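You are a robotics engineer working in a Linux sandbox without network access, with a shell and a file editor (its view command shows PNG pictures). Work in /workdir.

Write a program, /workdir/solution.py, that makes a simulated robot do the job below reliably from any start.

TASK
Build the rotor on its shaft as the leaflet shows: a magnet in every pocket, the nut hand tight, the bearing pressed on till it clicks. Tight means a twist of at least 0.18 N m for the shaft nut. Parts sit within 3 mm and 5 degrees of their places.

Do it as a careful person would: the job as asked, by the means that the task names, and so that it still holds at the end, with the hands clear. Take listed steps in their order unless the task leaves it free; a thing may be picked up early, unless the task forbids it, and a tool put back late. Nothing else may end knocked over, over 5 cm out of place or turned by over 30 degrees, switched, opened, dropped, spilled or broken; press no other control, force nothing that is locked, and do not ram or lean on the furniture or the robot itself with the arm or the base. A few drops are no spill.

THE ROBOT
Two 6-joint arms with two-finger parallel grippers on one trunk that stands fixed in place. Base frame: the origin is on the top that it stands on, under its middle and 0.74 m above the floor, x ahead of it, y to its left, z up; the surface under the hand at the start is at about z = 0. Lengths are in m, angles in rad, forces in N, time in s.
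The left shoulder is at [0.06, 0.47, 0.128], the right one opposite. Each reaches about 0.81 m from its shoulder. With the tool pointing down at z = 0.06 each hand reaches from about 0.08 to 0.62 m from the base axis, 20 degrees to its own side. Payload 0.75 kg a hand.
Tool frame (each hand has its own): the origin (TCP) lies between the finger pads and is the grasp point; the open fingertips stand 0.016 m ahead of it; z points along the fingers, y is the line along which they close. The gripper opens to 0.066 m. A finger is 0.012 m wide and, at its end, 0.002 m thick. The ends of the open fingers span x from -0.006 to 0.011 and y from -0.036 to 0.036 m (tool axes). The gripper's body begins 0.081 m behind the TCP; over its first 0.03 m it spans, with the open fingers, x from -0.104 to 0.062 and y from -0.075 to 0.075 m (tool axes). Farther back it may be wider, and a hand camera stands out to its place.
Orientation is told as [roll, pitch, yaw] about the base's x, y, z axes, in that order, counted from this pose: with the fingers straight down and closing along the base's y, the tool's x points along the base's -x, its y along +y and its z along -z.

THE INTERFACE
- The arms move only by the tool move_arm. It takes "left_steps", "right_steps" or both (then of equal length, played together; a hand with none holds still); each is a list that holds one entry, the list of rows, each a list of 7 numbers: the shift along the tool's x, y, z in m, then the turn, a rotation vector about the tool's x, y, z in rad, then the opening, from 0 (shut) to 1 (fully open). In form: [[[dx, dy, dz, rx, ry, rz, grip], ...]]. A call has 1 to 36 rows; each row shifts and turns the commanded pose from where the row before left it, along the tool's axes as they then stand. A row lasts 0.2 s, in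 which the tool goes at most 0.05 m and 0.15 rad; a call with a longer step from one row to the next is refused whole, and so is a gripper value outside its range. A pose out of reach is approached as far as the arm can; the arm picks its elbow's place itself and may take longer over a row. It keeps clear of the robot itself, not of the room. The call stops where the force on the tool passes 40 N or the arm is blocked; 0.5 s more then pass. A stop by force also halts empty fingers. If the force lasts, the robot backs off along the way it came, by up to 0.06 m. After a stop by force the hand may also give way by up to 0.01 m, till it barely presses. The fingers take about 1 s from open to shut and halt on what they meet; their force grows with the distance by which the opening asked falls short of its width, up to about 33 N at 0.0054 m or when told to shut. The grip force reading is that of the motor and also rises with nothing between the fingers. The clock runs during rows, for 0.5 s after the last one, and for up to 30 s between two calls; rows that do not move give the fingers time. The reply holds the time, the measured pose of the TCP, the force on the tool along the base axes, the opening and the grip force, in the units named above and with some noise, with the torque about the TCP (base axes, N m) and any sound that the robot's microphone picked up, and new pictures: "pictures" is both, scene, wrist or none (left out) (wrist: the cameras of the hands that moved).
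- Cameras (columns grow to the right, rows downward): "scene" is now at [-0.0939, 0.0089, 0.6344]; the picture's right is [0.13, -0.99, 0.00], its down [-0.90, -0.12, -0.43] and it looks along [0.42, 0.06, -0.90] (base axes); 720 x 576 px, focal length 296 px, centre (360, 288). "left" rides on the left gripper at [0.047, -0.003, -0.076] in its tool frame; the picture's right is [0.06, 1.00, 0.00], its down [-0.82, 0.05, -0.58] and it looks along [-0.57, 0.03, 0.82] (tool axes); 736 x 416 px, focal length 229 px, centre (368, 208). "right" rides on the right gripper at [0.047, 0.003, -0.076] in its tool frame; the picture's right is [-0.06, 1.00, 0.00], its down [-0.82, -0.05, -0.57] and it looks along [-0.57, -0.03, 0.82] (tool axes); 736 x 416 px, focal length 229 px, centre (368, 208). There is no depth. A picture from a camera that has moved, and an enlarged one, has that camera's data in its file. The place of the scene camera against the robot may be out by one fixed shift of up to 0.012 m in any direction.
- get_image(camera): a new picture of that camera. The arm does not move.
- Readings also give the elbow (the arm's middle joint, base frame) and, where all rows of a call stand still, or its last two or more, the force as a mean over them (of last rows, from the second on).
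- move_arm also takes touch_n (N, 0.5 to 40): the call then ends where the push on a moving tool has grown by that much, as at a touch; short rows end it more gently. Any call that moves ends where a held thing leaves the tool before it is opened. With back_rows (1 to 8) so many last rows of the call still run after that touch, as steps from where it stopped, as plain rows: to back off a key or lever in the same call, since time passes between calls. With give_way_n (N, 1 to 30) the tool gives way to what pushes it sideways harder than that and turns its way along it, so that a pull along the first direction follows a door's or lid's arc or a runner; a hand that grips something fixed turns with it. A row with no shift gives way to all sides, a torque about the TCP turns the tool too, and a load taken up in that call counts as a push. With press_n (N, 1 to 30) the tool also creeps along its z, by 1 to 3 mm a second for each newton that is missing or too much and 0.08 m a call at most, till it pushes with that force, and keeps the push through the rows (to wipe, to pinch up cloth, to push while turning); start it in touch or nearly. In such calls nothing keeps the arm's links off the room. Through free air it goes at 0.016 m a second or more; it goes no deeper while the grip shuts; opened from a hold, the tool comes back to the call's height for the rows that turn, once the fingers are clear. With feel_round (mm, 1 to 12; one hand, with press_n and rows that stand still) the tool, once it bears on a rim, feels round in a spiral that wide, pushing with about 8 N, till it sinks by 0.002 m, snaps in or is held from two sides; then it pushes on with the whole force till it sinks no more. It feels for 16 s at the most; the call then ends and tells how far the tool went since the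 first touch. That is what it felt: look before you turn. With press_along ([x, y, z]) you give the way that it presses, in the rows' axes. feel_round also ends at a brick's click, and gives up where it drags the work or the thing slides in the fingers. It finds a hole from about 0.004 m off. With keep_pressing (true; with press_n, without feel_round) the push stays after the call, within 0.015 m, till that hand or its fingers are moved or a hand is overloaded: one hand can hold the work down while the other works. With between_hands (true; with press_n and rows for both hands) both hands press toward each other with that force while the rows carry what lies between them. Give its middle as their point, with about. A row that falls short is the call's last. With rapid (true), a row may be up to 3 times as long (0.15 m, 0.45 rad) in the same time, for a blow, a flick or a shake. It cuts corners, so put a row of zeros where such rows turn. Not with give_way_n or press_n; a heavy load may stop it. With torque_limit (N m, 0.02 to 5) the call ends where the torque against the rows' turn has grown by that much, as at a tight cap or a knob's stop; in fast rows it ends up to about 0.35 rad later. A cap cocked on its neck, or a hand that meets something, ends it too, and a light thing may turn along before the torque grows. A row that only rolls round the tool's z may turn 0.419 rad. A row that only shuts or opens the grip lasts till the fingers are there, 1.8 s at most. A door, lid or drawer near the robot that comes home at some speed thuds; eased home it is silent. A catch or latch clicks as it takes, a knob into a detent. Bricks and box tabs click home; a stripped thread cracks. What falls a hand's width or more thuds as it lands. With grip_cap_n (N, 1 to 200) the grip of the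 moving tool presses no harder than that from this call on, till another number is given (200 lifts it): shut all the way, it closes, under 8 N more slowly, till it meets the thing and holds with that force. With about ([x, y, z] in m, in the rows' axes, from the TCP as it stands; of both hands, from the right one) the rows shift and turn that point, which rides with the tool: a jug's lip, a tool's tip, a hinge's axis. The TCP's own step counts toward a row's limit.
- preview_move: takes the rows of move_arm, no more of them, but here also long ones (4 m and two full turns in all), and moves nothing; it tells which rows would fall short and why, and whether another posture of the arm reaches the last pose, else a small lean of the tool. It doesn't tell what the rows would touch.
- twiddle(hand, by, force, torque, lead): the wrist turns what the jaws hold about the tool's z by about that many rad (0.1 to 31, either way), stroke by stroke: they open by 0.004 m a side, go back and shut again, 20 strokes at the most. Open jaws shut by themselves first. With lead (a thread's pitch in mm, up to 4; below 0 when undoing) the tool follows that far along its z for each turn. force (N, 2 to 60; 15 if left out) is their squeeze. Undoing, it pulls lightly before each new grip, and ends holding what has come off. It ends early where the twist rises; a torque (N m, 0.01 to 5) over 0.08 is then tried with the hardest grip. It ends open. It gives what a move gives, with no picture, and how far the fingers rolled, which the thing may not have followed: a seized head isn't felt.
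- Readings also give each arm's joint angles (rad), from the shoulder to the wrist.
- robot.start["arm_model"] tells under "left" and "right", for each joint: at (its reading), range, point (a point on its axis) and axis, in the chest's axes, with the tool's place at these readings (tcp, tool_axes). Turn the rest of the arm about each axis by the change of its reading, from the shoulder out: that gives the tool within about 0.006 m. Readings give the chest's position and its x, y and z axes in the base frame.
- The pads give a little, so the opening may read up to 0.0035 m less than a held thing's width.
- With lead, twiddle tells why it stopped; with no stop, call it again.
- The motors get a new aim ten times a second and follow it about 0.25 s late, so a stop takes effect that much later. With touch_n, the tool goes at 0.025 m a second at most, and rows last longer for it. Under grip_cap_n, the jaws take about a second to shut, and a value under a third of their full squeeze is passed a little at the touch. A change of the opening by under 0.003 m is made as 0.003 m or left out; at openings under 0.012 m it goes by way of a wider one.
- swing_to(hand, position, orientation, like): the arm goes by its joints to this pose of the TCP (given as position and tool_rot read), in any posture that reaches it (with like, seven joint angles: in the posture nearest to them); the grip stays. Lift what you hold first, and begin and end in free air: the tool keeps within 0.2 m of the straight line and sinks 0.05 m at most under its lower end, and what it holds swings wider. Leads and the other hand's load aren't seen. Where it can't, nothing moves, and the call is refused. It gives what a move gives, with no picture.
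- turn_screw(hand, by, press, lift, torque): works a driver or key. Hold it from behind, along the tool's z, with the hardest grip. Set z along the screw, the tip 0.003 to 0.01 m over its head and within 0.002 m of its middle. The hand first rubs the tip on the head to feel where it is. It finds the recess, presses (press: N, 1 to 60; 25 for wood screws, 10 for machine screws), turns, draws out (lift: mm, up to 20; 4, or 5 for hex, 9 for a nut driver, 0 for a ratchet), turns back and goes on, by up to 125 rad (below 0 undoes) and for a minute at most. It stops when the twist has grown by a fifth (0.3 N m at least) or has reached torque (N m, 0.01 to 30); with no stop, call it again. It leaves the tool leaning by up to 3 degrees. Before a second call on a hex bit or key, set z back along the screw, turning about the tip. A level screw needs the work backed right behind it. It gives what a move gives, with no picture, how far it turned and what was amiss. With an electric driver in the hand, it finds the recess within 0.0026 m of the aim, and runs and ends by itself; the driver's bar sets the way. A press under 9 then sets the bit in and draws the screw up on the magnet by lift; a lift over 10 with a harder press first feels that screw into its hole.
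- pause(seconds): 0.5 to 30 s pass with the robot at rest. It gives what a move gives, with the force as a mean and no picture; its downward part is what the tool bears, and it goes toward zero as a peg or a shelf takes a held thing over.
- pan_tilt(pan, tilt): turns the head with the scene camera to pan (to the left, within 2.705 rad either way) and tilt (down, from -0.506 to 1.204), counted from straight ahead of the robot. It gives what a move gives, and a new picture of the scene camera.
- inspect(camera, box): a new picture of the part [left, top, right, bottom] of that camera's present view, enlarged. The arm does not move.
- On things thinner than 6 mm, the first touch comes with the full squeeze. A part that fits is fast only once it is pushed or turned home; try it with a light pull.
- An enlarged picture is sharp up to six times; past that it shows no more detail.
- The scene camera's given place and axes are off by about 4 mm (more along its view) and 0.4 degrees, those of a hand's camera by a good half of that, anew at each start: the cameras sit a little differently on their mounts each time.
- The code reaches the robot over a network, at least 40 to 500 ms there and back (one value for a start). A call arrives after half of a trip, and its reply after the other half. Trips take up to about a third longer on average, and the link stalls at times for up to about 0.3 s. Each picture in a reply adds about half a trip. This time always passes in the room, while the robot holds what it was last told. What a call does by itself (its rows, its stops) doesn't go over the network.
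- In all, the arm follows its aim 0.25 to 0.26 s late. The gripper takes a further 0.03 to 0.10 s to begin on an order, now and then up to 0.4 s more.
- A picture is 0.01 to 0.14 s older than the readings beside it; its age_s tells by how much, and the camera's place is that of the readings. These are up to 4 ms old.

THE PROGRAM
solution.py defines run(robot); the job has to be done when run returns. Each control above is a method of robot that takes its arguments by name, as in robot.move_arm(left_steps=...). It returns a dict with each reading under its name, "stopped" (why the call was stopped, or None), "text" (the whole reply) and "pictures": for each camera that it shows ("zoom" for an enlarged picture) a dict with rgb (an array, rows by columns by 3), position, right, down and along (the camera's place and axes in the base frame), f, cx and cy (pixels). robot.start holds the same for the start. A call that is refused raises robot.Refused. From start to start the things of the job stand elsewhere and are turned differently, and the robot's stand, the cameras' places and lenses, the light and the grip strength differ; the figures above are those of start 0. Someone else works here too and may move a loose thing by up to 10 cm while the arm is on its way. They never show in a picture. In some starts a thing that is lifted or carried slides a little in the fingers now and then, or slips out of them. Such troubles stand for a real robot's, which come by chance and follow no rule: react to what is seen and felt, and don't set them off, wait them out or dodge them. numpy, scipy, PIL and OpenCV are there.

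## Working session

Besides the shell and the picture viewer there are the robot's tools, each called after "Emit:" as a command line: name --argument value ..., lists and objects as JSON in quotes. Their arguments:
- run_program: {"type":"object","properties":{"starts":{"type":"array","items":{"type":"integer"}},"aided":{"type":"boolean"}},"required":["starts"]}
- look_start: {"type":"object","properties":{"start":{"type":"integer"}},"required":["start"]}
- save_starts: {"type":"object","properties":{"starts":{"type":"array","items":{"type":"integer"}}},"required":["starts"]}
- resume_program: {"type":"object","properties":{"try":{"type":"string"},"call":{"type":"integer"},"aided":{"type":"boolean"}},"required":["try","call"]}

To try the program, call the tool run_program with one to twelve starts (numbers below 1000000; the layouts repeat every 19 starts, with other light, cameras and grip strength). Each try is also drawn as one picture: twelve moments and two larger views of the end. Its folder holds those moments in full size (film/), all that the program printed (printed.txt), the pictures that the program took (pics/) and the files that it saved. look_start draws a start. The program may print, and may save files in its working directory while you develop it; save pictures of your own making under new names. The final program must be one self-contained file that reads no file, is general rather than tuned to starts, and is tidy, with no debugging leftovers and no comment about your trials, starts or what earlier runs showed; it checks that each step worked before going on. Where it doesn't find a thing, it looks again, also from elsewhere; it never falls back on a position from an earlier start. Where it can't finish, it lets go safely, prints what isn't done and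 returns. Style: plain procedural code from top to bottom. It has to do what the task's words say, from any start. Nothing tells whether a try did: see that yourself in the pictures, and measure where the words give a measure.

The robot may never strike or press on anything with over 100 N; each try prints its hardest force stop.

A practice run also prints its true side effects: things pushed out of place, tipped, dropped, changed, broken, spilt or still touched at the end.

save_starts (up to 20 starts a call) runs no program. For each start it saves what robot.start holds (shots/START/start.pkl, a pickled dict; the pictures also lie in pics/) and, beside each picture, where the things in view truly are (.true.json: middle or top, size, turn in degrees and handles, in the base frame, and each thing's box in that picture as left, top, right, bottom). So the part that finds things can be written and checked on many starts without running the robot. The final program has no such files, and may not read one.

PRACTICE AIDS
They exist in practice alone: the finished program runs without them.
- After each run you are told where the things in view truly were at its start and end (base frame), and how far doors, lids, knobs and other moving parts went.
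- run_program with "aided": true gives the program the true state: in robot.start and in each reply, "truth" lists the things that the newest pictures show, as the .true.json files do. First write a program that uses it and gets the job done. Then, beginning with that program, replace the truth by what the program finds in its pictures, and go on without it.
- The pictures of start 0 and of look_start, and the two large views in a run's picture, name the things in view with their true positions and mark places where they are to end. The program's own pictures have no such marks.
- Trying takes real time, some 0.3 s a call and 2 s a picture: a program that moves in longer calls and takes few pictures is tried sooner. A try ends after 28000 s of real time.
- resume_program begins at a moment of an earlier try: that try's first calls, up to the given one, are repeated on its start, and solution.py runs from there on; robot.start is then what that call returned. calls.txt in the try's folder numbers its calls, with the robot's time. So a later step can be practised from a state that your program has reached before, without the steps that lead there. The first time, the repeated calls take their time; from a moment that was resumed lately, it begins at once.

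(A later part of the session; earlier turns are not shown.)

Emit:
run_program --starts '[1137,1138,1139,1140,1141,1142,1143,1144,1145,1146,1147,1148]'

```text
start 1137: the program ran to its end; ended at 977 s after 608 calls; force stops 0; side effects: none; picture: runs/088_start1137/film.png
truly, at the start (base frame, m): lamination stack middle [0.018, 0.264, 0.016], turned 97.0 degrees; brass end disc middle [0.114, 0.144, 0.017], turned -116.0 degrees; brass end disc middle [0.115, 0.238, 0.017], turned -40.0 degrees; magnet blank middle [0.122, -0.14, 0.02], turned -90.0 degrees; magnet blank middle [0.122, -0.19, 0.02], turned -90.0 degrees; magnet blank middle [0.122, -0.24, 0.02], turned -90.0 degrees; magnet blank middle [0.178, -0.14, 0.02], turned -90.0 degrees; magnet blank middle [0.178, -0.19, 0.02], turned -90.0 degrees; magnet blank middle [0.178, -0.24, 0.02], turned -90.0 degrees; shaft nut middle [0.206, 0.067, 0.005], turned 176.0 degrees; rotor bearing middle [0.247, -0.266, 0.005], turned 11.0 degrees; clipboard middle [0.415, 0.46, 0.009], turned -95.0 degrees; rotor leaflet middle [0.458, 0.041, 0.133], turned -103.0 degrees
truly, at the end (base frame, m): lamination stack middle [0.15, 0.0, 0.066], turned -90.0 degrees; brass end disc middle [0.15, 0.0, 0.085], turned -88.0 degrees; rotor bearing middle [0.15, 0.0, 0.104], turned 30.0 degrees; clipboard middle [0.415, 0.46, 0.009], turned -95.0 degrees
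The nut is tightened with 0.33 N m.
The bearing is home, with a click.

start 1138: the program ran to its end; ended at 1052 s after 665 calls; force stops 0; side effects: none; picture: runs/088_start1138/film.png
truly, at the start (base frame, m): lamination stack middle [0.284, 0.265, 0.016], turned 147.0 degrees; brass end disc middle [0.165, 0.142, 0.017], turned -120.0 degrees; brass end disc middle [0.165, 0.238, 0.017], turned -40.0 degrees; magnet blank middle [0.172, -0.14, 0.02], turned -90.0 degrees; magnet blank middle [0.172, -0.19, 0.02], turned -90.0 degrees; magnet blank middle [0.172, -0.24, 0.02], turned -90.0 degrees; magnet blank middle [0.228, -0.14, 0.02], turned -90.0 degrees; magnet blank middle [0.228, -0.19, 0.02], turned -90.0 degrees; magnet blank middle [0.228, -0.24, 0.02], turned -90.0 degrees; shaft nut middle [0.272, 0.032, 0.005], turned 125.0 degrees; rotor bearing middle [0.019, -0.109, 0.005], turned -141.0 degrees; rotor leaflet middle [0.449, -0.125, 0.133], turned -97.0 degrees
truly, at the end (base frame, m): lamination stack middle [0.2, 0.0, 0.066], turned -89.0 degrees; brass end disc middle [0.2, 0.0, 0.085], turned -87.0 degrees; brass end disc middle [0.2, 0.0, 0.047], turned -88.0 degrees; shaft nut middle [0.2, 0.0, 0.092], turned -31.0 degrees; rotor bearing middle [0.2, 0.0, 0.104], turned 68.0 degrees; clipboard middle [0.465, 0.46, 0.009], turned -95.0 degrees; rotor leaflet middle [0.449, -0.125, 0.133], turned -97.0 degrees
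The nut is tightened with 0.33 N m.
The bearing is home, with a click.

start 1139: the program ran to its end; ended at 896 s after 552 calls; force stops 0; side effects: none; picture: runs/088_start1139/film.png
truly, at the start (base frame, m): lamination stack middle [0.262, 0.049, 0.016], turned 82.0 degrees; brass end disc middle [0.117, 0.142, 0.017], turned -106.0 degrees; brass end disc middle [0.115, 0.238, 0.017], turned -40.0 degrees; magnet blank middle [0.122, -0.14, 0.02], turned -90.0 degrees; magnet blank middle [0.122, -0.19, 0.02], turned -90.0 degrees; magnet blank middle [0.122, -0.24, 0.02], turned -90.0 degrees; magnet blank middle [0.178, -0.14, 0.02], turned -90.0 degrees; magnet blank middle [0.178, -0.19, 0.02], turned -90.0 degrees; magnet blank middle [0.178, -0.24, 0.02], turned -90.0 degrees; shaft nut middle [-0.024, -0.243, 0.005], turned -52.0 degrees; rotor bearing middle [0.277, -0.251, 0.005], turned 83.0 degrees; clipboard middle [0.415, 0.46, 0.009], turned -95.0 degrees; rotor leaflet middle [0.472, 0.019, 0.133], turned -100.0 degrees
truly, at the end (base frame, m): lamination stack middle [0.15, 0.0, 0.066], turned -89.0 degrees; brass end disc middle [0.15, 0.0, 0.085], turned -92.0 degrees; brass end disc middle [0.15, 0.0, 0.047], turned -88.0 degrees; rotor bearing middle [0.15, 0.0, 0.104], turned 33.0 degrees; clipboard middle [0.415, 0.46, 0.009], turned -95.0 degrees
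The nut is tightened with 0.34 N m.
The bearing is home, with a click.

start 1140: the program ran to its end; ended at 1367 s after 804 calls; force stops 0; side effects: none; picture: runs/088_start1140/film.png
truly, at the start (base frame, m): lamination stack middle [0.351, 0.041, 0.016], turned 68.0 degrees; brass end disc middle [0.215, 0.142, 0.017], turned -120.0 degrees; brass end disc middle [0.215, 0.238, 0.017], turned -40.0 degrees; magnet blank middle [0.222, -0.14, 0.02], turned -90.0 degrees; magnet blank middle [0.222, -0.19, 0.02], turned -90.0 degrees; magnet blank middle [0.222, -0.24, 0.02], turned -90.0 degrees; magnet blank middle [0.278, -0.14, 0.02], turned -90.0 degrees; magnet blank middle [0.278, -0.19, 0.02], turned -90.0 degrees; magnet blank middle [0.278, -0.24, 0.02], turned -90.0 degrees; shaft nut middle [0.348, -0.096, 0.005], turned 174.0 degrees; rotor bearing middle [0.109, -0.245, 0.005], turned -10.0 degrees; clipboard middle [0.515, 0.46, 0.009], turned -95.0 degrees
truly, at the end (base frame, m): lamination stack middle [0.25, 0.0, 0.066], turned -91.0 degrees; brass end disc middle [0.25, 0.0, 0.085], turned -92.0 degrees; brass end disc middle [0.25, 0.0, 0.047], turned -90.0 degrees; shaft nut middle [0.25, 0.0, 0.092], turned -17.0 degrees; rotor bearing middle [0.25, 0.0, 0.104], turned -159.0 degrees; clipboard middle [0.515, 0.46, 0.009], turned -95.0 degrees
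The nut is tightened with 0.34 N m.
The bearing is home, with a click.

start 1141: the program ran to its end; ended at 1186 s after 691 calls; force stops 0; side effects: none; picture: runs/088_start1141/film.png
truly, at the start (base frame, m): lamination stack middle [0.375, -0.094, 0.016], turned 15.0 degrees; brass end disc middle [0.215, 0.142, 0.017], turned -120.0 degrees; brass end disc middle [0.215, 0.238, 0.017], turned -40.0 degrees; magnet blank middle [0.222, -0.14, 0.02], turned -90.0 degrees; magnet blank middle [0.222, -0.19, 0.02], turned -90.0 degrees; magnet blank middle [0.222, -0.24, 0.02], turned -90.0 degrees; magnet blank middle [0.278, -0.14, 0.02], turned -90.0 degrees; magnet blank middle [0.278, -0.19, 0.02], turned -90.0 degrees; magnet blank middle [0.278, -0.24, 0.02], turned -90.0 degrees; shaft nut middle [0.375, 0.137, 0.005], turned -79.0 degrees; rotor bearing middle [0.061, -0.094, 0.005], turned 24.0 degrees; clipboard middle [0.515, 0.46, 0.009], turned -95.0 degrees; rotor leaflet middle [0.525, -0.009, 0.133], turned -88.0 degrees
truly, at the end (base frame, m): lamination stack middle [0.25, 0.0, 0.066], turned -90.0 degrees; brass end disc middle [0.25, 0.0, 0.047], turned -90.0 degrees; brass end disc middle [0.25, 0.0, 0.085], turned -91.0 degrees; shaft nut middle [0.25, 0.0, 0.092], turned 30.0 degrees; rotor bearing middle [0.25, 0.0, 0.104], turned -86.0 degrees; clipboard middle [0.515, 0.46, 0.009], turned -95.0 degrees
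The nut is tightened with 0.33 N m.
The bearing is home, with a click.

start 1142: the program ran to its end; ended at 1033 s after 629 calls; force stops 0; side effects: none; picture: runs/088_start1142/film.png
truly, at the start (base frame, m): lamination stack middle [0.249, 0.264, 0.016], turned 140.0 degrees; brass end disc middle [0.114, 0.24, 0.017], turned -127.0 degrees; brass end disc middle [0.115, 0.338, 0.017], turned -40.0 degrees; magnet blank middle [0.122, -0.04, 0.02], turned -90.0 degrees; magnet blank middle [0.122, -0.09, 0.02], turned -90.0 degrees; magnet blank middle [0.122, -0.14, 0.02], turned -90.0 degrees; magnet blank middle [0.178, -0.04, 0.02], turned -90.0 degrees; magnet blank middle [0.178, -0.09, 0.02], turned -90.0 degrees; magnet blank middle [0.178, -0.14, 0.02], turned -90.0 degrees; shaft nut middle [0.107, -0.213, 0.005], turned -80.0 degrees; rotor bearing middle [0.255, 0.038, 0.005], turned -30.0 degrees; rotor leaflet middle [0.43, 0.022, 0.133], turned -92.0 degrees; clipboard middle [0.415, 0.56, 0.009], turned -95.0 degrees
truly, at the end (base frame, m): lamination stack middle [0.15, 0.1, 0.066], turned -91.0 degrees; brass end disc middle [0.15, 0.1, 0.047], turned -91.0 degrees; brass end disc middle [0.15, 0.1, 0.085], turned -89.0 degrees; rotor bearing middle [0.15, 0.1, 0.104], turned 40.0 degrees; clipboard middle [0.415, 0.56, 0.009], turned -95.0 degrees
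The nut is tightened with 0.34 N m.
The bearing is home, with a click.

start 1143: the program ran to its end; ended at 951 s after 556 calls; force stops 0; side effects: none; picture: runs/088_start1143/film.png
truly, at the start (base frame, m): lamination stack middle [0.286, 0.175, 0.016], turned -36.0 degrees; brass end disc middle [0.165, 0.142, 0.017], turned -120.0 degrees; brass end disc middle [0.167, 0.238, 0.017], turned -44.0 degrees; magnet blank middle [0.172, -0.14, 0.02], turned -90.0 degrees; magnet blank middle [0.172, -0.19, 0.02], turned -90.0 degrees; magnet blank middle [0.172, -0.24, 0.02], turned -90.0 degrees; magnet blank middle [0.228, -0.14, 0.02], turned -90.0 degrees; magnet blank middle [0.228, -0.19, 0.02], turned -90.0 degrees; magnet blank middle [0.228, -0.24, 0.02], turned -90.0 degrees; shaft nut middle [0.36, -0.293, 0.005], turned -162.0 degrees; rotor bearing middle [0.319, 0.057, 0.005], turned -38.0 degrees; rotor leaflet middle [0.513, -0.037, 0.133], turned -87.0 degrees
truly, at the end (base frame, m): lamination stack middle [0.2, 0.0, 0.066], turned -91.0 degrees; brass end disc middle [0.2, 0.0, 0.085], turned -90.0 degrees; brass end disc middle [0.2, 0.0, 0.047], turned -91.0 degrees; shaft nut middle [0.2, 0.0, 0.092], turned 28.0 degrees; rotor bearing middle [0.2, 0.0, 0.104], turned 173.0 degrees; clipboard middle [0.465, 0.46, 0.009], turned -95.0 degrees
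The nut is tightened with 0.33 N m.
The bearing is home, with a click.

start 1144: the program ran to its end; ended at 1002 s after 624 calls; force stops 0; side effects: none; picture: runs/088_start1144/film.png
truly, at the start (base frame, m): lamination stack middle [0.266, 0.173, 0.016], turned -23.0 degrees; brass end disc middle [0.115, 0.092, 0.017], turned -120.0 degrees; brass end disc middle [0.114, 0.186, 0.017], turned -31.0 degrees; magnet blank middle [0.122, -0.19, 0.02], turned -90.0 degrees; magnet blank middle [0.122, -0.24, 0.02], turned -90.0 degrees; magnet blank middle [0.122, -0.29, 0.02], turned -90.0 degrees; magnet blank middle [0.178, -0.19, 0.02], turned -90.0 degrees; magnet blank middle [0.178, -0.24, 0.02], turned -90.0 degrees; magnet blank middle [0.178, -0.29, 0.02], turned -90.0 degrees; shaft nut middle [0.005, -0.171, 0.005], turned 32.0 degrees; rotor bearing middle [0.21, -0.387, 0.005], turned -22.0 degrees; clipboard middle [0.415, 0.41, 0.009], turned -95.0 degrees; rotor leaflet middle [0.406, -0.131, 0.133], turned -82.0 degrees
truly, at the end (base frame, m): lamination stack middle [0.15, -0.05, 0.066], turned -90.0 degrees; brass end disc middle [0.15, -0.05, 0.085], turned -91.0 degrees; brass end disc middle [0.15, -0.05, 0.047], turned -90.0 degrees; rotor bearing middle [0.15, -0.05, 0.104], turned 157.0 degrees; clipboard middle [0.415, 0.41, 0.009], turned -95.0 degrees; rotor leaflet middle [0.406, -0.131, 0.133], turned -82.0 degrees
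The nut is tightened with 0.33 N m.
The bearing is home, with a click.

start 1145: the program ran to its end; ended at 1183 s after 579 calls; force stops 0; side effects: none; picture: runs/088_start1145/film.png
truly, at the start (base frame, m): lamination stack middle [0.314, 0.156, 0.016], turned -104.0 degrees; brass end disc middle [0.215, 0.142, 0.017], turned -120.0 degrees; brass end disc middle [0.215, 0.238, 0.017], turned -40.0 degrees; magnet blank middle [0.222, -0.14, 0.02], turned -90.0 degrees; magnet blank middle [0.222, -0.19, 0.02], turned -90.0 degrees; magnet blank middle [0.222, -0.24, 0.02], turned -90.0 degrees; magnet blank middle [0.278, -0.14, 0.02], turned -90.0 degrees; magnet blank middle [0.278, -0.19, 0.02], turned -90.0 degrees; magnet blank middle [0.278, -0.24, 0.02], turned -90.0 degrees; shaft nut middle [0.377, -0.166, 0.005], turned -46.0 degrees; rotor bearing middle [0.111, -0.039, 0.005], turned -93.0 degrees; rotor leaflet middle [0.539, -0.092, 0.133], turned -91.0 degrees
truly, at the end (base frame, m): lamination stack middle [0.25, 0.0, 0.066], turned -90.0 degrees; brass end disc middle [0.25, 0.0, 0.085], turned -90.0 degrees; brass end disc middle [0.25, 0.0, 0.047], turned -91.0 degrees; rotor bearing middle [0.25, 0.0, 0.104], turned 36.0 degrees; clipboard middle [0.515, 0.46, 0.009], turned -95.0 degrees
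The nut is tightened with 0.37 N m.
The bearing is home, with a click.

start 1146: the program ran to its end; ended at 1121 s after 651 calls; force stops 0; side effects: none; picture: runs/088_start1146/film.png
truly, at the start (base frame, m): lamination stack middle [0.322, 0.294, 0.016], turned 86.0 degrees; brass end disc middle [0.215, 0.192, 0.017], turned -120.0 degrees; brass end disc middle [0.215, 0.288, 0.017], turned -40.0 degrees; magnet blank middle [0.222, -0.09, 0.02], turned -90.0 degrees; magnet blank middle [0.222, -0.14, 0.02], turned -90.0 degrees; magnet blank middle [0.222, -0.19, 0.02], turned -90.0 degrees; magnet blank middle [0.278, -0.09, 0.02], turned -90.0 degrees; magnet blank middle [0.278, -0.14, 0.02], turned -90.0 degrees; magnet blank middle [0.278, -0.19, 0.02], turned -90.0 degrees; shaft nut middle [0.169, 0.038, 0.005], turned -69.0 degrees; rotor bearing middle [0.092, -0.017, 0.005], turned 52.0 degrees; rotor leaflet middle [0.513, -0.041, 0.133], turned -101.0 degrees
truly, at the end (base frame, m): lamination stack middle [0.25, 0.05, 0.066], turned -91.0 degrees; brass end disc middle [0.25, 0.05, 0.085], turned -91.0 degrees; brass end disc middle [0.25, 0.05, 0.047], turned -92.0 degrees; rotor bearing middle [0.25, 0.05, 0.104], turned -108.0 degrees; clipboard middle [0.515, 0.51, 0.009], turned -95.0 degrees
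The nut is tightened with 0.37 N m.
The bearing is home, with a click.

start 1147: the program ran to its end; ended at 956 s after 558 calls; force stops 0; side effects: none; picture: runs/088_start1147/film.png
truly, at the start (base frame, m): lamination stack middle [0.298, 0.123, 0.016], turned 42.0 degrees; brass end disc middle [0.164, 0.194, 0.017], turned -117.0 degrees; brass end disc middle [0.167, 0.287, 0.017], turned -42.0 degrees; magnet blank middle [0.172, -0.09, 0.02], turned -90.0 degrees; magnet blank middle [0.172, -0.14, 0.02], turned -90.0 degrees; magnet blank middle [0.172, -0.19, 0.02], turned -90.0 degrees; magnet blank middle [0.228, -0.09, 0.02], turned -90.0 degrees; magnet blank middle [0.228, -0.14, 0.02], turned -90.0 degrees; magnet blank middle [0.228, -0.19, 0.02], turned -90.0 degrees; shaft nut middle [0.302, -0.104, 0.005], turned -170.0 degrees; rotor bearing middle [0.089, -0.001, 0.005], turned 179.0 degrees; rotor leaflet middle [0.486, 0.044, 0.133], turned -91.0 degrees
truly, at the end (base frame, m): lamination stack middle [0.2, 0.05, 0.066], turned -91.0 degrees; brass end disc middle [0.2, 0.05, 0.047], turned -90.0 degrees; brass end disc middle [0.2, 0.05, 0.085], turned -91.0 degrees; shaft nut middle [0.2, 0.05, 0.092], turned 164.0 degrees; rotor bearing middle [0.2, 0.05, 0.104], turned 9.0 degrees; clipboard middle [0.465, 0.51, 0.009], turned -95.0 degrees
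The nut is tightened with 0.36 N m.
The bearing is home, with a click.

start 1148: the program ran to its end; ended at 942 s after 557 calls; force stops 0; side effects: none; picture: runs/088_start1148/film.png
truly, at the start (base frame, m): lamination stack middle [0.316, 0.062, 0.016], turned 76.0 degrees; brass end disc middle [0.165, 0.092, 0.017], turned -120.0 degrees; brass end disc middle [0.165, 0.188, 0.017], turned -40.0 degrees; magnet blank middle [0.172, -0.19, 0.02], turned -90.0 degrees; magnet blank middle [0.172, -0.24, 0.02], turned -90.0 degrees; magnet blank middle [0.172, -0.29, 0.02], turned -90.0 degrees; magnet blank middle [0.228, -0.19, 0.02], turned -90.0 degrees; magnet blank middle [0.228, -0.24, 0.02], turned -90.0 degrees; magnet blank middle [0.228, -0.29, 0.02], turned -90.0 degrees; shaft nut middle [0.282, -0.114, 0.005], turned -85.0 degrees; rotor bearing middle [0.28, -0.017, 0.005], turned 103.0 degrees; rotor leaflet middle [0.477, -0.124, 0.133], turned -88.0 degrees; clipboard middle [0.465, 0.41, 0.009], turned -95.0 degrees
truly, at the end (base frame, m): lamination stack middle [0.2, -0.05, 0.066], turned -89.0 degrees; brass end disc middle [0.2, -0.05, 0.085], turned -91.0 degrees; brass end disc middle [0.2, -0.05, 0.047], turned -90.0 degrees; rotor bearing middle [0.2, -0.05, 0.104], turned -27.0 degrees; clipboard middle [0.465, 0.41, 0.009], turned -95.0 degrees; rotor leaflet middle [0.477, -0.124, 0.133], turned -88.0 degrees
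The nut is tightened with 0.39 N m.
The bearing is home, with a click.
```

```bash
cd /workdir && python3 dev/pockets.py '088_*'; for d in runs/088_*; do echo -n "${d##*start}:$(grep -c pan_tilt $d/calls.txt) "; done
```

```text
1137:2 1138:2 1139:1 1140:2 1141:2 1142:1 1143:1 1144:1 1145:1 1146:2 1147:1 1148:1 
```

View /tmp/pockets.png

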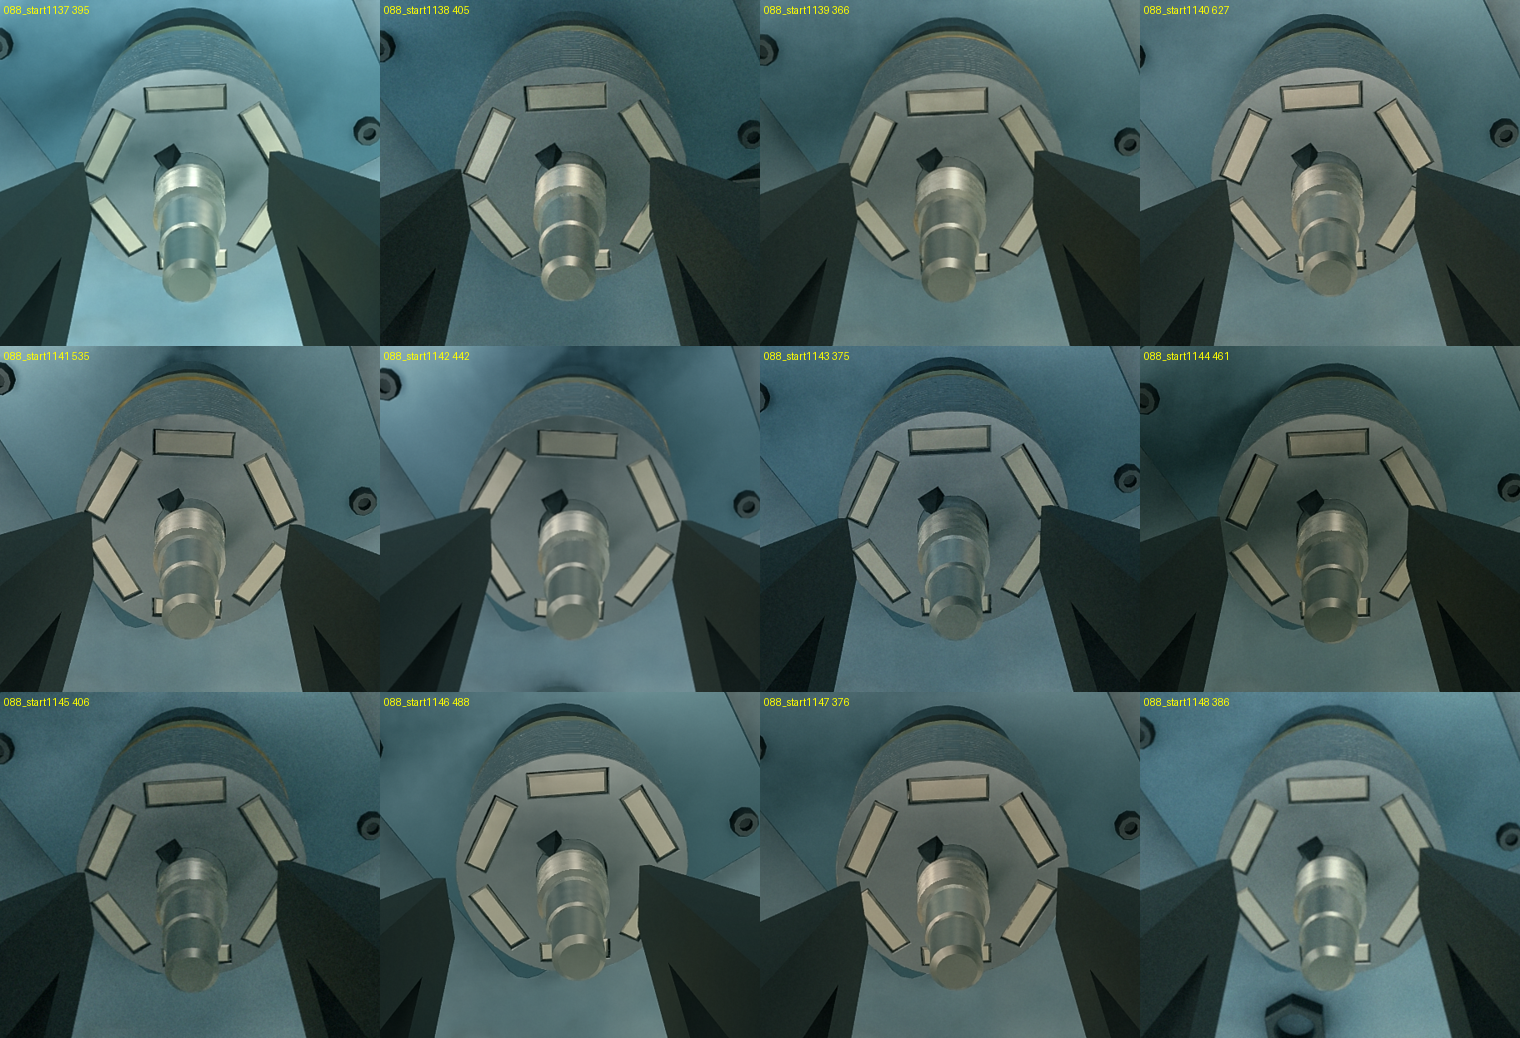

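View /tmp/ends.png

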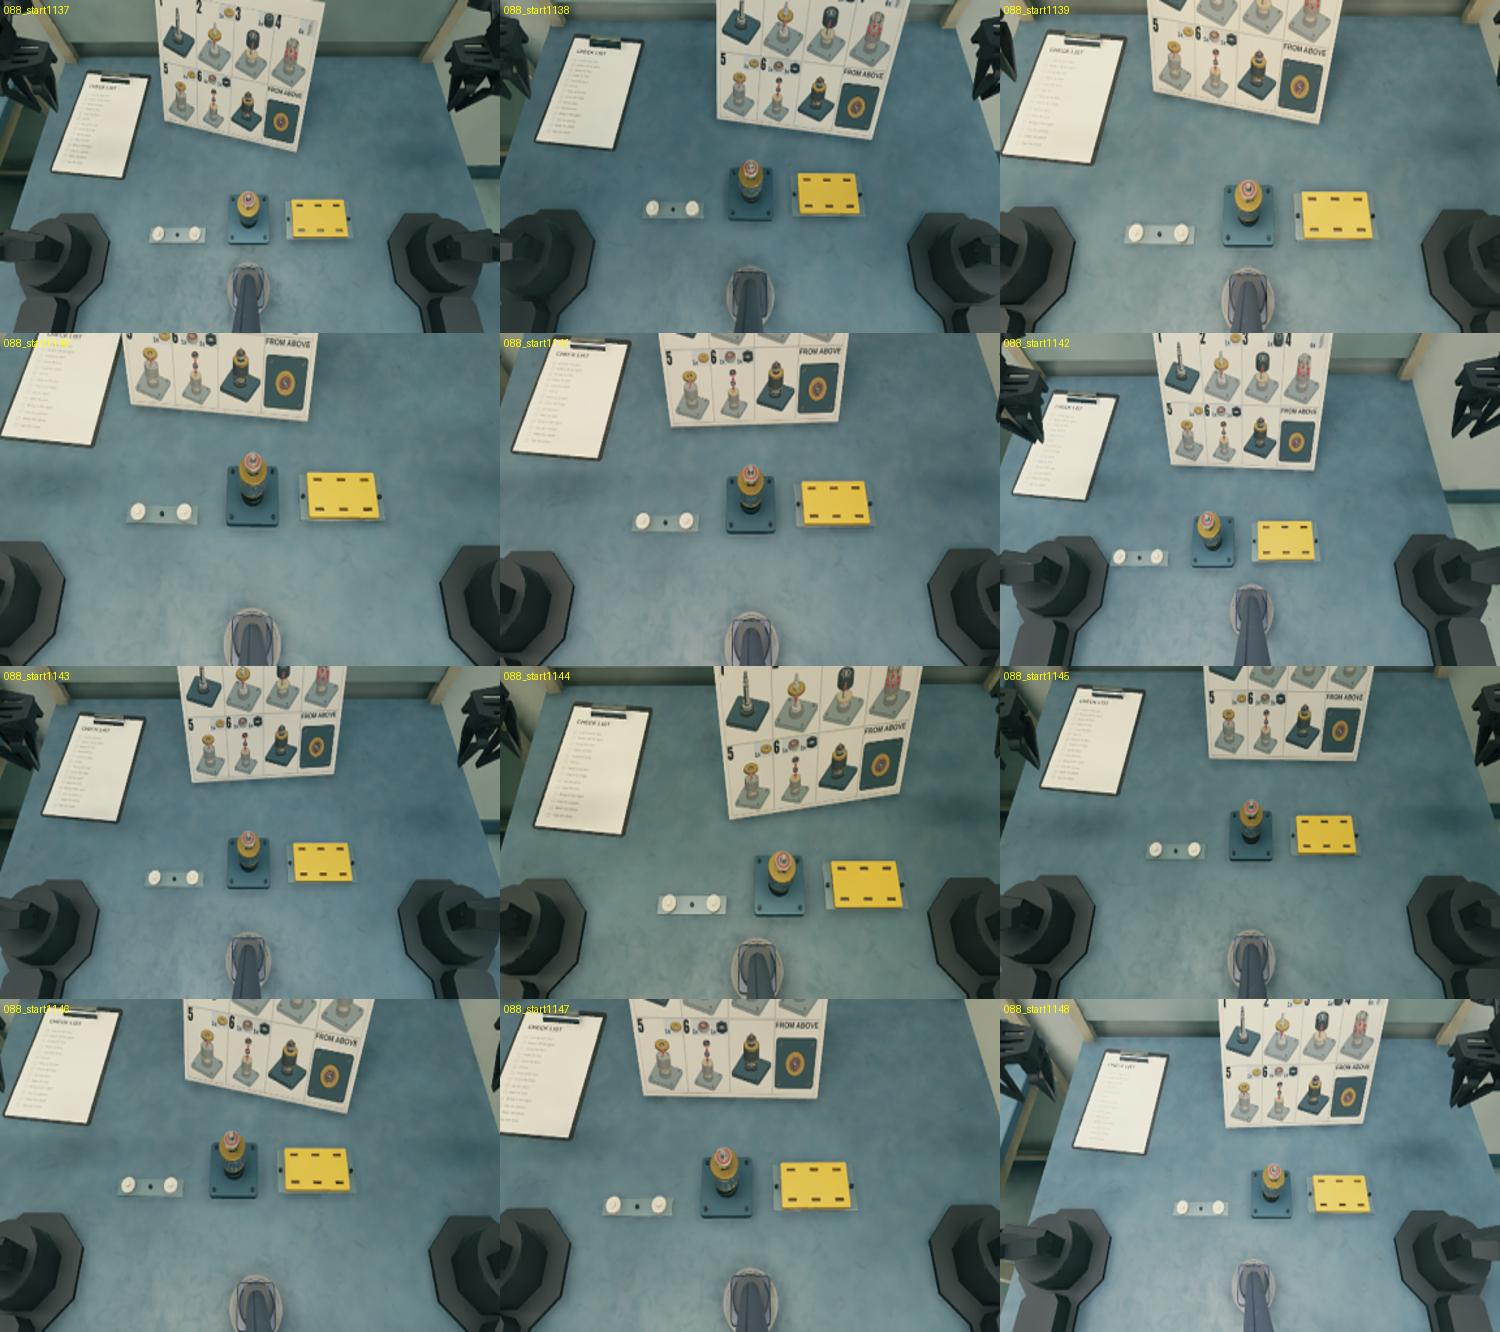

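Emit:
run_program --starts '[1149,1150,1151,1152,1153,1154,1155,1156,1157,1158,1159,1160]'

```text
start 1149: the program ran to its end; ended at 885 s after 534 calls; force stops 0; side effects: none; picture: runs/089_start1149/film.png
truly, at the start (base frame, m): lamination stack middle [0.206, 0.169, 0.016], turned 52.0 degrees; brass end disc middle [0.115, 0.092, 0.017], turned -120.0 degrees; brass end disc middle [0.115, 0.188, 0.017], turned -40.0 degrees; magnet blank middle [0.122, -0.19, 0.02], turned -90.0 degrees; magnet blank middle [0.122, -0.24, 0.02], turned -90.0 degrees; magnet blank middle [0.122, -0.29, 0.02], turned -90.0 degrees; magnet blank middle [0.178, -0.19, 0.02], turned -90.0 degrees; magnet blank middle [0.178, -0.24, 0.02], turned -90.0 degrees; magnet blank middle [0.178, -0.29, 0.02], turned -90.0 degrees; shaft nut middle [0.259, -0.305, 0.005], turned -159.0 degrees; rotor bearing middle [0.217, 0.019, 0.005], turned 178.0 degrees; rotor leaflet middle [0.412, -0.137, 0.133], turned -83.0 degrees
truly, at the end (base frame, m): lamination stack middle [0.15, -0.05, 0.066], turned -89.0 degrees; brass end disc middle [0.15, -0.05, 0.085], turned -91.0 degrees; rotor bearing middle [0.15, -0.05, 0.104], turned 89.0 degrees; clipboard middle [0.415, 0.41, 0.009], turned -95.0 degrees; rotor leaflet middle [0.412, -0.137, 0.133], turned -83.0 degrees
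The nut is tightened with 0.35 N m.
The bearing is home, with a click.

start 1150: the program ran to its end; ended at 919 s after 584 calls; force stops 0; side effects: none; picture: runs/089_start1150/film.png
truly, at the start (base frame, m): lamination stack middle [0.217, 0.071, 0.016], turned -43.0 degrees; brass end disc middle [0.115, 0.092, 0.017], turned -120.0 degrees; brass end disc middle [0.115, 0.188, 0.017], turned -40.0 degrees; magnet blank middle [0.122, -0.19, 0.02], turned -90.0 degrees; magnet blank middle [0.122, -0.24, 0.02], turned -90.0 degrees; magnet blank middle [0.122, -0.29, 0.02], turned -90.0 degrees; magnet blank middle [0.178, -0.19, 0.02], turned -90.0 degrees; magnet blank middle [0.178, -0.24, 0.02], turned -90.0 degrees; magnet blank middle [0.178, -0.29, 0.02], turned -90.0 degrees; shaft nut middle [0.232, -0.106, 0.005], turned 83.0 degrees; rotor bearing middle [0.063, -0.128, 0.005], turned 157.0 degrees; clipboard middle [0.415, 0.41, 0.009], turned -95.0 degrees
truly, at the end (base frame, m): lamination stack middle [0.15, -0.05, 0.066], turned -91.0 degrees; brass end disc middle [0.15, -0.05, 0.047], turned -92.0 degrees; brass end disc middle [0.15, -0.05, 0.085], turned -88.0 degrees; shaft nut middle [0.15, -0.05, 0.092], turned 164.0 degrees; rotor bearing middle [0.15, -0.05, 0.104], turned 7.0 degrees; clipboard middle [0.415, 0.41, 0.009], turned -95.0 degrees
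The nut is tightened with 0.34 N m.
The bearing is home, with a click.

start 1151: the program ran to its end; ended at 1049 s after 537 calls; force stops 0; side effects: none; picture: runs/089_start1151/film.png
truly, at the start (base frame, m): lamination stack middle [0.322, 0.172, 0.016], turned 25.0 degrees; brass end disc middle [0.213, 0.141, 0.017], turned -123.0 degrees; brass end disc middle [0.215, 0.238, 0.017], turned -40.0 degrees; magnet blank middle [0.222, -0.14, 0.02], turned -90.0 degrees; magnet blank middle [0.222, -0.19, 0.02], turned -90.0 degrees; magnet blank middle [0.222, -0.24, 0.02], turned -90.0 degrees; magnet blank middle [0.278, -0.14, 0.02], turned -90.0 degrees; magnet blank middle [0.278, -0.19, 0.02], turned -90.0 degrees; magnet blank middle [0.278, -0.24, 0.02], turned -90.0 degrees; shaft nut middle [0.411, -0.149, 0.005], turned 109.0 degrees; rotor bearing middle [0.058, -0.182, 0.005], turned 168.0 degrees; rotor leaflet middle [0.558, 0.004, 0.133], turned -89.0 degrees
truly, at the end (base frame, m): lamination stack middle [0.25, 0.0, 0.066], turned -90.0 degrees; brass end disc middle [0.25, 0.0, 0.047], turned -90.0 degrees; brass end disc middle [0.25, 0.0, 0.085], turned -91.0 degrees; rotor bearing middle [0.25, 0.0, 0.104], turned 68.0 degrees; clipboard middle [0.515, 0.46, 0.009], turned -95.0 degrees
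The nut is tightened with 0.36 N m.
The bearing is home, with a click.

start 1152: the program ran to its end; ended at 1227 s after 610 calls; force stops 0; side effects: none; picture: runs/089_start1152/film.png
truly, at the start (base frame, m): lamination stack middle [0.173, 0.155, 0.016], turned -168.0 degrees; brass end disc middle [0.065, 0.142, 0.017], turned -120.0 degrees; brass end disc middle [0.065, 0.24, 0.017], turned -40.0 degrees; magnet blank middle [0.072, -0.14, 0.02], turned -90.0 degrees; magnet blank middle [0.072, -0.19, 0.02], turned -90.0 degrees; magnet blank middle [0.072, -0.24, 0.02], turned -90.0 degrees; magnet blank middle [0.128, -0.14, 0.02], turned -90.0 degrees; magnet blank middle [0.128, -0.19, 0.02], turned -90.0 degrees; magnet blank middle [0.128, -0.24, 0.02], turned -90.0 degrees; shaft nut middle [0.002, 0.114, 0.005], turned 83.0 degrees; rotor bearing middle [0.241, -0.244, 0.005], turned -166.0 degrees; clipboard middle [0.365, 0.46, 0.009], turned -95.0 degrees; rotor leaflet middle [0.381, 0.015, 0.133], turned -86.0 degrees
truly, at the end (base frame, m): lamination stack middle [0.1, 0.0, 0.066], turned -91.0 degrees; brass end disc middle [0.1, 0.0, 0.047], turned -90.0 degrees; brass end disc middle [0.1, 0.0, 0.085], turned -91.0 degrees; shaft nut middle [0.1, 0.0, 0.092], turned -16.0 degrees; rotor bearing middle [0.1, 0.0, 0.104], turned 94.0 degrees; clipboard middle [0.365, 0.46, 0.009], turned -95.0 degrees
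The nut is tightened with 0.35 N m.
The bearing is home, with a click.

start 1153: the program ran to its end; ended at 1164 s after 678 calls; force stops 0; side effects: none; picture: runs/089_start1153/film.png
truly, at the start (base frame, m): lamination stack middle [0.206, 0.055, 0.016], turned 51.0 degrees; brass end disc middle [0.065, 0.092, 0.017], turned -120.0 degrees; brass end disc middle [0.065, 0.188, 0.017], turned -40.0 degrees; magnet blank middle [0.072, -0.19, 0.02], turned -90.0 degrees; magnet blank middle [0.072, -0.24, 0.02], turned -90.0 degrees; magnet blank middle [0.072, -0.29, 0.02], turned -90.0 degrees; magnet blank middle [0.128, -0.19, 0.02], turned -90.0 degrees; magnet blank middle [0.128, -0.24, 0.02], turned -90.0 degrees; magnet blank middle [0.128, -0.29, 0.02], turned -90.0 degrees; shaft nut middle [0.211, -0.283, 0.005], turned -143.0 degrees; rotor bearing middle [0.228, -0.351, 0.005], turned -149.0 degrees; clipboard middle [0.365, 0.41, 0.009], turned -95.0 degrees
truly, at the end (base frame, m): lamination stack middle [0.1, -0.05, 0.066], turned -92.0 degrees; brass end disc middle [0.1, -0.05, 0.085], turned -88.0 degrees; brass end disc middle [0.1, -0.05, 0.047], turned -90.0 degrees; shaft nut middle [0.1, -0.05, 0.092], turned -76.0 degrees; rotor bearing middle [0.1, -0.05, 0.104], turned -3.0 degrees; clipboard middle [0.365, 0.41, 0.009], turned -95.0 degrees
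The nut is tightened with 0.35 N m.
The bearing is home, with a click.

start 1154: the program ran to its end; ended at 1109 s after 598 calls; force stops 0; side effects: none; picture: runs/089_start1154/film.png
truly, at the start (base frame, m): lamination stack middle [0.274, 0.128, 0.016], turned -19.0 degrees; brass end disc middle [0.165, 0.092, 0.017], turned -120.0 degrees; brass end disc middle [0.165, 0.188, 0.017], turned -40.0 degrees; magnet blank middle [0.172, -0.19, 0.02], turned -90.0 degrees; magnet blank middle [0.172, -0.24, 0.02], turned -90.0 degrees; magnet blank middle [0.172, -0.29, 0.02], turned -90.0 degrees; magnet blank middle [0.228, -0.19, 0.02], turned -90.0 degrees; magnet blank middle [0.228, -0.24, 0.02], turned -90.0 degrees; magnet blank middle [0.228, -0.29, 0.02], turned -90.0 degrees; shaft nut middle [0.14, 0.022, 0.005], turned -144.0 degrees; rotor bearing middle [0.335, -0.379, 0.005], turned -127.0 degrees; clipboard middle [0.465, 0.41, 0.009], turned -95.0 degrees; rotor leaflet middle [0.452, -0.073, 0.133], turned -95.0 degrees
truly, at the end (base frame, m): lamination stack middle [0.2, -0.05, 0.066], turned -91.0 degrees; brass end disc middle [0.2, -0.05, 0.085], turned -90.0 degrees; brass end disc middle [0.2, -0.05, 0.047], turned -91.0 degrees; rotor bearing middle [0.2, -0.05, 0.104], turned 160.0 degrees; clipboard middle [0.465, 0.41, 0.009], turned -95.0 degrees; rotor leaflet middle [0.452, -0.073, 0.133], turned -95.0 degrees
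The nut is tightened with 0.38 N m.
The bearing is home, with a click.

start 1155: the program ran to its end; ended at 911 s after 556 calls; force stops 0; side effects: none; picture: runs/089_start1155/film.png
truly, at the start (base frame, m): lamination stack middle [0.357, 0.018, 0.016], turned 147.0 degrees; brass end disc middle [0.215, 0.142, 0.017], turned -120.0 degrees; brass end disc middle [0.215, 0.238, 0.017], turned -40.0 degrees; magnet blank middle [0.222, -0.14, 0.02], turned -90.0 degrees; magnet blank middle [0.222, -0.19, 0.02], turned -90.0 degrees; magnet blank middle [0.222, -0.24, 0.02], turned -90.0 degrees; magnet blank middle [0.278, -0.14, 0.02], turned -90.0 degrees; magnet blank middle [0.278, -0.19, 0.02], turned -90.0 degrees; magnet blank middle [0.278, -0.24, 0.02], turned -90.0 degrees; shaft nut middle [0.368, -0.286, 0.005], turned 49.0 degrees; rotor bearing middle [0.119, -0.108, 0.005], turned 40.0 degrees; rotor leaflet middle [0.535, 0.067, 0.133], turned -95.0 degrees
truly, at the end (base frame, m): lamination stack middle [0.25, 0.0, 0.066], turned -91.0 degrees; brass end disc middle [0.25, 0.0, 0.047], turned -91.0 degrees; brass end disc middle [0.25, 0.0, 0.085], turned -91.0 degrees; rotor bearing middle [0.25, 0.0, 0.104], turned -21.0 degrees; clipboard middle [0.515, 0.46, 0.009], turned -95.0 degrees
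The nut is tightened with 0.33 N m.
The bearing is home, with a click.

start 1156: the program ran to its end; ended at 974 s after 582 calls; force stops 0; side effects: none; picture: runs/089_start1156/film.png
truly, at the start (base frame, m): lamination stack middle [0.018, 0.264, 0.016], turned 97.0 degrees; brass end disc middle [0.114, 0.144, 0.017], turned -116.0 degrees; brass end disc middle [0.115, 0.238, 0.017], turned -40.0 degrees; magnet blank middle [0.122, -0.14, 0.02], turned -90.0 degrees; magnet blank middle [0.122, -0.19, 0.02], turned -90.0 degrees; magnet blank middle [0.122, -0.24, 0.02], turned -90.0 degrees; magnet blank middle [0.178, -0.14, 0.02], turned -90.0 degrees; magnet blank middle [0.178, -0.19, 0.02], turned -90.0 degrees; magnet blank middle [0.178, -0.24, 0.02], turned -90.0 degrees; shaft nut middle [0.206, 0.066, 0.005], turned 176.0 degrees; rotor bearing middle [0.247, -0.266, 0.005], turned 11.0 degrees; clipboard middle [0.415, 0.46, 0.009], turned -95.0 degrees; rotor leaflet middle [0.458, 0.04, 0.133], turned -103.0 degrees
truly, at the end (base frame, m): lamination stack middle [0.15, 0.0, 0.066], turned -93.0 degrees; brass end disc middle [0.15, 0.0, 0.047], turned -93.0 degrees; brass end disc middle [0.15, 0.0, 0.085], turned -90.0 degrees; rotor bearing middle [0.15, 0.0, 0.104], turned 90.0 degrees; clipboard middle [0.415, 0.46, 0.009], turned -95.0 degrees
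The nut is tightened with 0.34 N m.
The bearing is home, with a click.

start 1157: the program ran to its end; ended at 1030 s after 574 calls; force stops 0; side effects: none; picture: runs/089_start1157/film.png
truly, at the start (base frame, m): lamination stack middle [0.283, 0.265, 0.016], turned 147.0 degrees; brass end disc middle [0.165, 0.142, 0.017], turned -120.0 degrees; brass end disc middle [0.165, 0.238, 0.017], turned -40.0 degrees; magnet blank middle [0.172, -0.14, 0.02], turned -90.0 degrees; magnet blank middle [0.172, -0.19, 0.02], turned -90.0 degrees; magnet blank middle [0.172, -0.24, 0.02], turned -90.0 degrees; magnet blank middle [0.228, -0.14, 0.02], turned -90.0 degrees; magnet blank middle [0.228, -0.19, 0.02], turned -90.0 degrees; magnet blank middle [0.228, -0.24, 0.02], turned -90.0 degrees; shaft nut middle [0.272, 0.032, 0.005], turned 125.0 degrees; rotor bearing middle [0.019, -0.109, 0.005], turned -141.0 degrees; rotor leaflet middle [0.449, -0.125, 0.133], turned -97.0 degrees
truly, at the end (base frame, m): lamination stack middle [0.2, 0.0, 0.066], turned -90.0 degrees; brass end disc middle [0.2, 0.0, 0.047], turned -89.0 degrees; brass end disc middle [0.2, 0.0, 0.085], turned -91.0 degrees; shaft nut middle [0.2, 0.0, 0.092], turned -75.0 degrees; rotor bearing middle [0.2, 0.0, 0.104], turned 39.0 degrees; clipboard middle [0.465, 0.46, 0.009], turned -95.0 degrees; rotor leaflet middle [0.449, -0.125, 0.133], turned -97.0 degrees
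The nut is tightened with 0.35 N m.
The bearing is home, with a click.

start 1158: the program ran to its end; ended at 1170 s after 606 calls; force stops 0; side effects: none; picture: runs/089_start1158/film.png
truly, at the start (base frame, m): lamination stack middle [0.262, 0.049, 0.016], turned 82.0 degrees; brass end disc middle [0.117, 0.142, 0.017], turned -106.0 degrees; brass end disc middle [0.115, 0.238, 0.017], turned -40.0 degrees; magnet blank middle [0.122, -0.14, 0.02], turned -90.0 degrees; magnet blank middle [0.122, -0.19, 0.02], turned -90.0 degrees; magnet blank middle [0.122, -0.24, 0.02], turned -90.0 degrees; magnet blank middle [0.178, -0.14, 0.02], turned -90.0 degrees; magnet blank middle [0.178, -0.19, 0.02], turned -90.0 degrees; magnet blank middle [0.178, -0.24, 0.02], turned -90.0 degrees; shaft nut middle [-0.024, -0.243, 0.005], turned -52.0 degrees; rotor bearing middle [0.277, -0.251, 0.005], turned 83.0 degrees; clipboard middle [0.415, 0.46, 0.009], turned -95.0 degrees
truly, at the end (base frame, m): lamination stack middle [0.15, 0.0, 0.066], turned -91.0 degrees; brass end disc middle [0.15, 0.0, 0.085], turned -88.0 degrees; rotor bearing middle [0.15, 0.0, 0.104], turned 53.0 degrees; clipboard middle [0.415, 0.46, 0.009], turned -95.0 degrees
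The nut is tightened with 0.35 N m.
The bearing is home, with a click.

start 1159: the program ran to its end; ended at 1371 s after 641 calls; force stops 0; side effects: none; picture: runs/089_start1159/film.png
truly, at the start (base frame, m): lamination stack middle [0.351, 0.041, 0.016], turned 68.0 degrees; brass end disc middle [0.215, 0.142, 0.017], turned -120.0 degrees; brass end disc middle [0.215, 0.238, 0.017], turned -40.0 degrees; magnet blank middle [0.222, -0.14, 0.02], turned -90.0 degrees; magnet blank middle [0.222, -0.19, 0.02], turned -90.0 degrees; magnet blank middle [0.222, -0.24, 0.02], turned -90.0 degrees; magnet blank middle [0.278, -0.14, 0.02], turned -90.0 degrees; magnet blank middle [0.278, -0.19, 0.02], turned -90.0 degrees; magnet blank middle [0.278, -0.24, 0.02], turned -90.0 degrees; shaft nut middle [0.348, -0.096, 0.005], turned 174.0 degrees; rotor bearing middle [0.109, -0.245, 0.005], turned -10.0 degrees; clipboard middle [0.515, 0.46, 0.009], turned -95.0 degrees
truly, at the end (base frame, m): lamination stack middle [0.25, 0.0, 0.066], turned -93.0 degrees; brass end disc middle [0.25, 0.0, 0.085], turned -88.0 degrees; brass end disc middle [0.25, 0.0, 0.047], turned -92.0 degrees; rotor bearing middle [0.25, 0.0, 0.104], turned -41.0 degrees; clipboard middle [0.515, 0.46, 0.009], turned -95.0 degrees
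The nut is tightened with 0.34 N m.
The bearing is home, with a click.

start 1160: the program ran to its end; ended at 878 s after 543 calls; force stops 0; side effects: none; picture: runs/089_start1160/film.png
truly, at the start (base frame, m): lamination stack middle [0.375, -0.094, 0.016], turned 15.0 degrees; brass end disc middle [0.215, 0.142, 0.017], turned -120.0 degrees; brass end disc middle [0.215, 0.238, 0.017], turned -40.0 degrees; magnet blank middle [0.222, -0.14, 0.02], turned -90.0 degrees; magnet blank middle [0.222, -0.19, 0.02], turned -90.0 degrees; magnet blank middle [0.222, -0.24, 0.02], turned -90.0 degrees; magnet blank middle [0.278, -0.14, 0.02], turned -90.0 degrees; magnet blank middle [0.278, -0.19, 0.02], turned -90.0 degrees; magnet blank middle [0.278, -0.24, 0.02], turned -90.0 degrees; shaft nut middle [0.375, 0.137, 0.005], turned -79.0 degrees; rotor bearing middle [0.061, -0.094, 0.005], turned 24.0 degrees; rotor leaflet middle [0.525, -0.009, 0.133], turned -88.0 degrees
truly, at the end (base frame, m): lamination stack middle [0.25, 0.0, 0.066], turned -90.0 degrees; brass end disc middle [0.25, 0.0, 0.085], turned -91.0 degrees; brass end disc middle [0.25, 0.0, 0.047], turned -90.0 degrees; shaft nut middle [0.25, 0.0, 0.092], turned -75.0 degrees; rotor bearing middle [0.25, 0.0, 0.104], turned 34.0 degrees; clipboard middle [0.515, 0.46, 0.009], turned -95.0 degrees
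The nut is tightened with 0.34 N m.
The bearing is home, with a click.
```

```bash
cd /workdir && python3 dev/pockets.py '089_*'; for d in runs/089_*; do echo -n "${d##*start}:$(grep -c pan_tilt $d/calls.txt) "; done; echo; md5sum solution.py runs/089_start1160/solution.py runs/088_start1137/solution.py; grep -n "open(\|pickle\|truth\|import " solution.py; cat dev/events.py
```

```text
1149:1 1150:1 1151:1 1152:1 1153:4 1154:2 1155:1 1156:1 1157:1 1158:1 1159:1 1160:1 
057c424ae1760187e4d4d53276d8e2db  solution.py
057c424ae1760187e4d4d53276d8e2db  runs/089_start1160/solution.py
057c424ae1760187e4d4d53276d8e2db  runs/088_start1137/solution.py
7:import re
8:from contextlib import suppress
9:from itertools import permutations, product
10:from types import SimpleNamespace
12:import cv2
13:import numpy as np
14:from scipy.optimize import least_squares
15:from scipy.spatial import ConvexHull
16:from scipy.spatial.transform import Rotation
1229:def way_into_the_open(job, part, P):
1245:    solids, corners, way = obstacles(job, P), apply(P, part.solid), way_into_the_open(job, part, P)
import glob, json, sys
from PIL import Image, ImageDraw
num=lambda q:int(q.split('/')[-1].split('_')[0])
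rows=[]
for r in sorted(glob.glob('runs/'+sys.argv[1])):
    calls=[l.split() for l in open(r+'/calls.txt')]
    first=min(int(c[0]) for c in calls if c[-1]=='get_image' and int(c[0])>5 and calls[int(c[0])-2][-1]!='pan_tilt') if len(calls)>60 else 999
    ps=sorted([q for q in glob.glob(r+'/pics/*_zoom.png') if json.load(open(q[:-3]+'json'))['position'][2]<0.45],key=num)
    for n in [int(c[0]) for c in calls if c[-1]=='pan_tilt' and int(c[0])>first]:
        sc=sorted([q for q in glob.glob(r+'/pics/*_scene.png') if num(q)>n],key=num)[0]
        rows.append((r[5:],[q for q in ps if num(q)<n][-5:],sc))
W,H=260,147
M=Image.new('RGB',(W*6,H*len(rows)))
for i,(r,ps,sc) in enumerate(rows):
    for k,p in enumerate(ps):
        im=Image.open(p).convert('RGB').resize((W,H)); ImageDraw.Draw(im).text((3,3),'%s %d'%(r[9:],num(p)),fill='yellow'); M.paste(im,(k*W,i*H))
    M.paste(Image.open(sc).convert('RGB').crop((210,215,520,390)).resize((W,H)),(5*W,i*H))
M.save('/tmp/ev.png'); print(len(rows))
```

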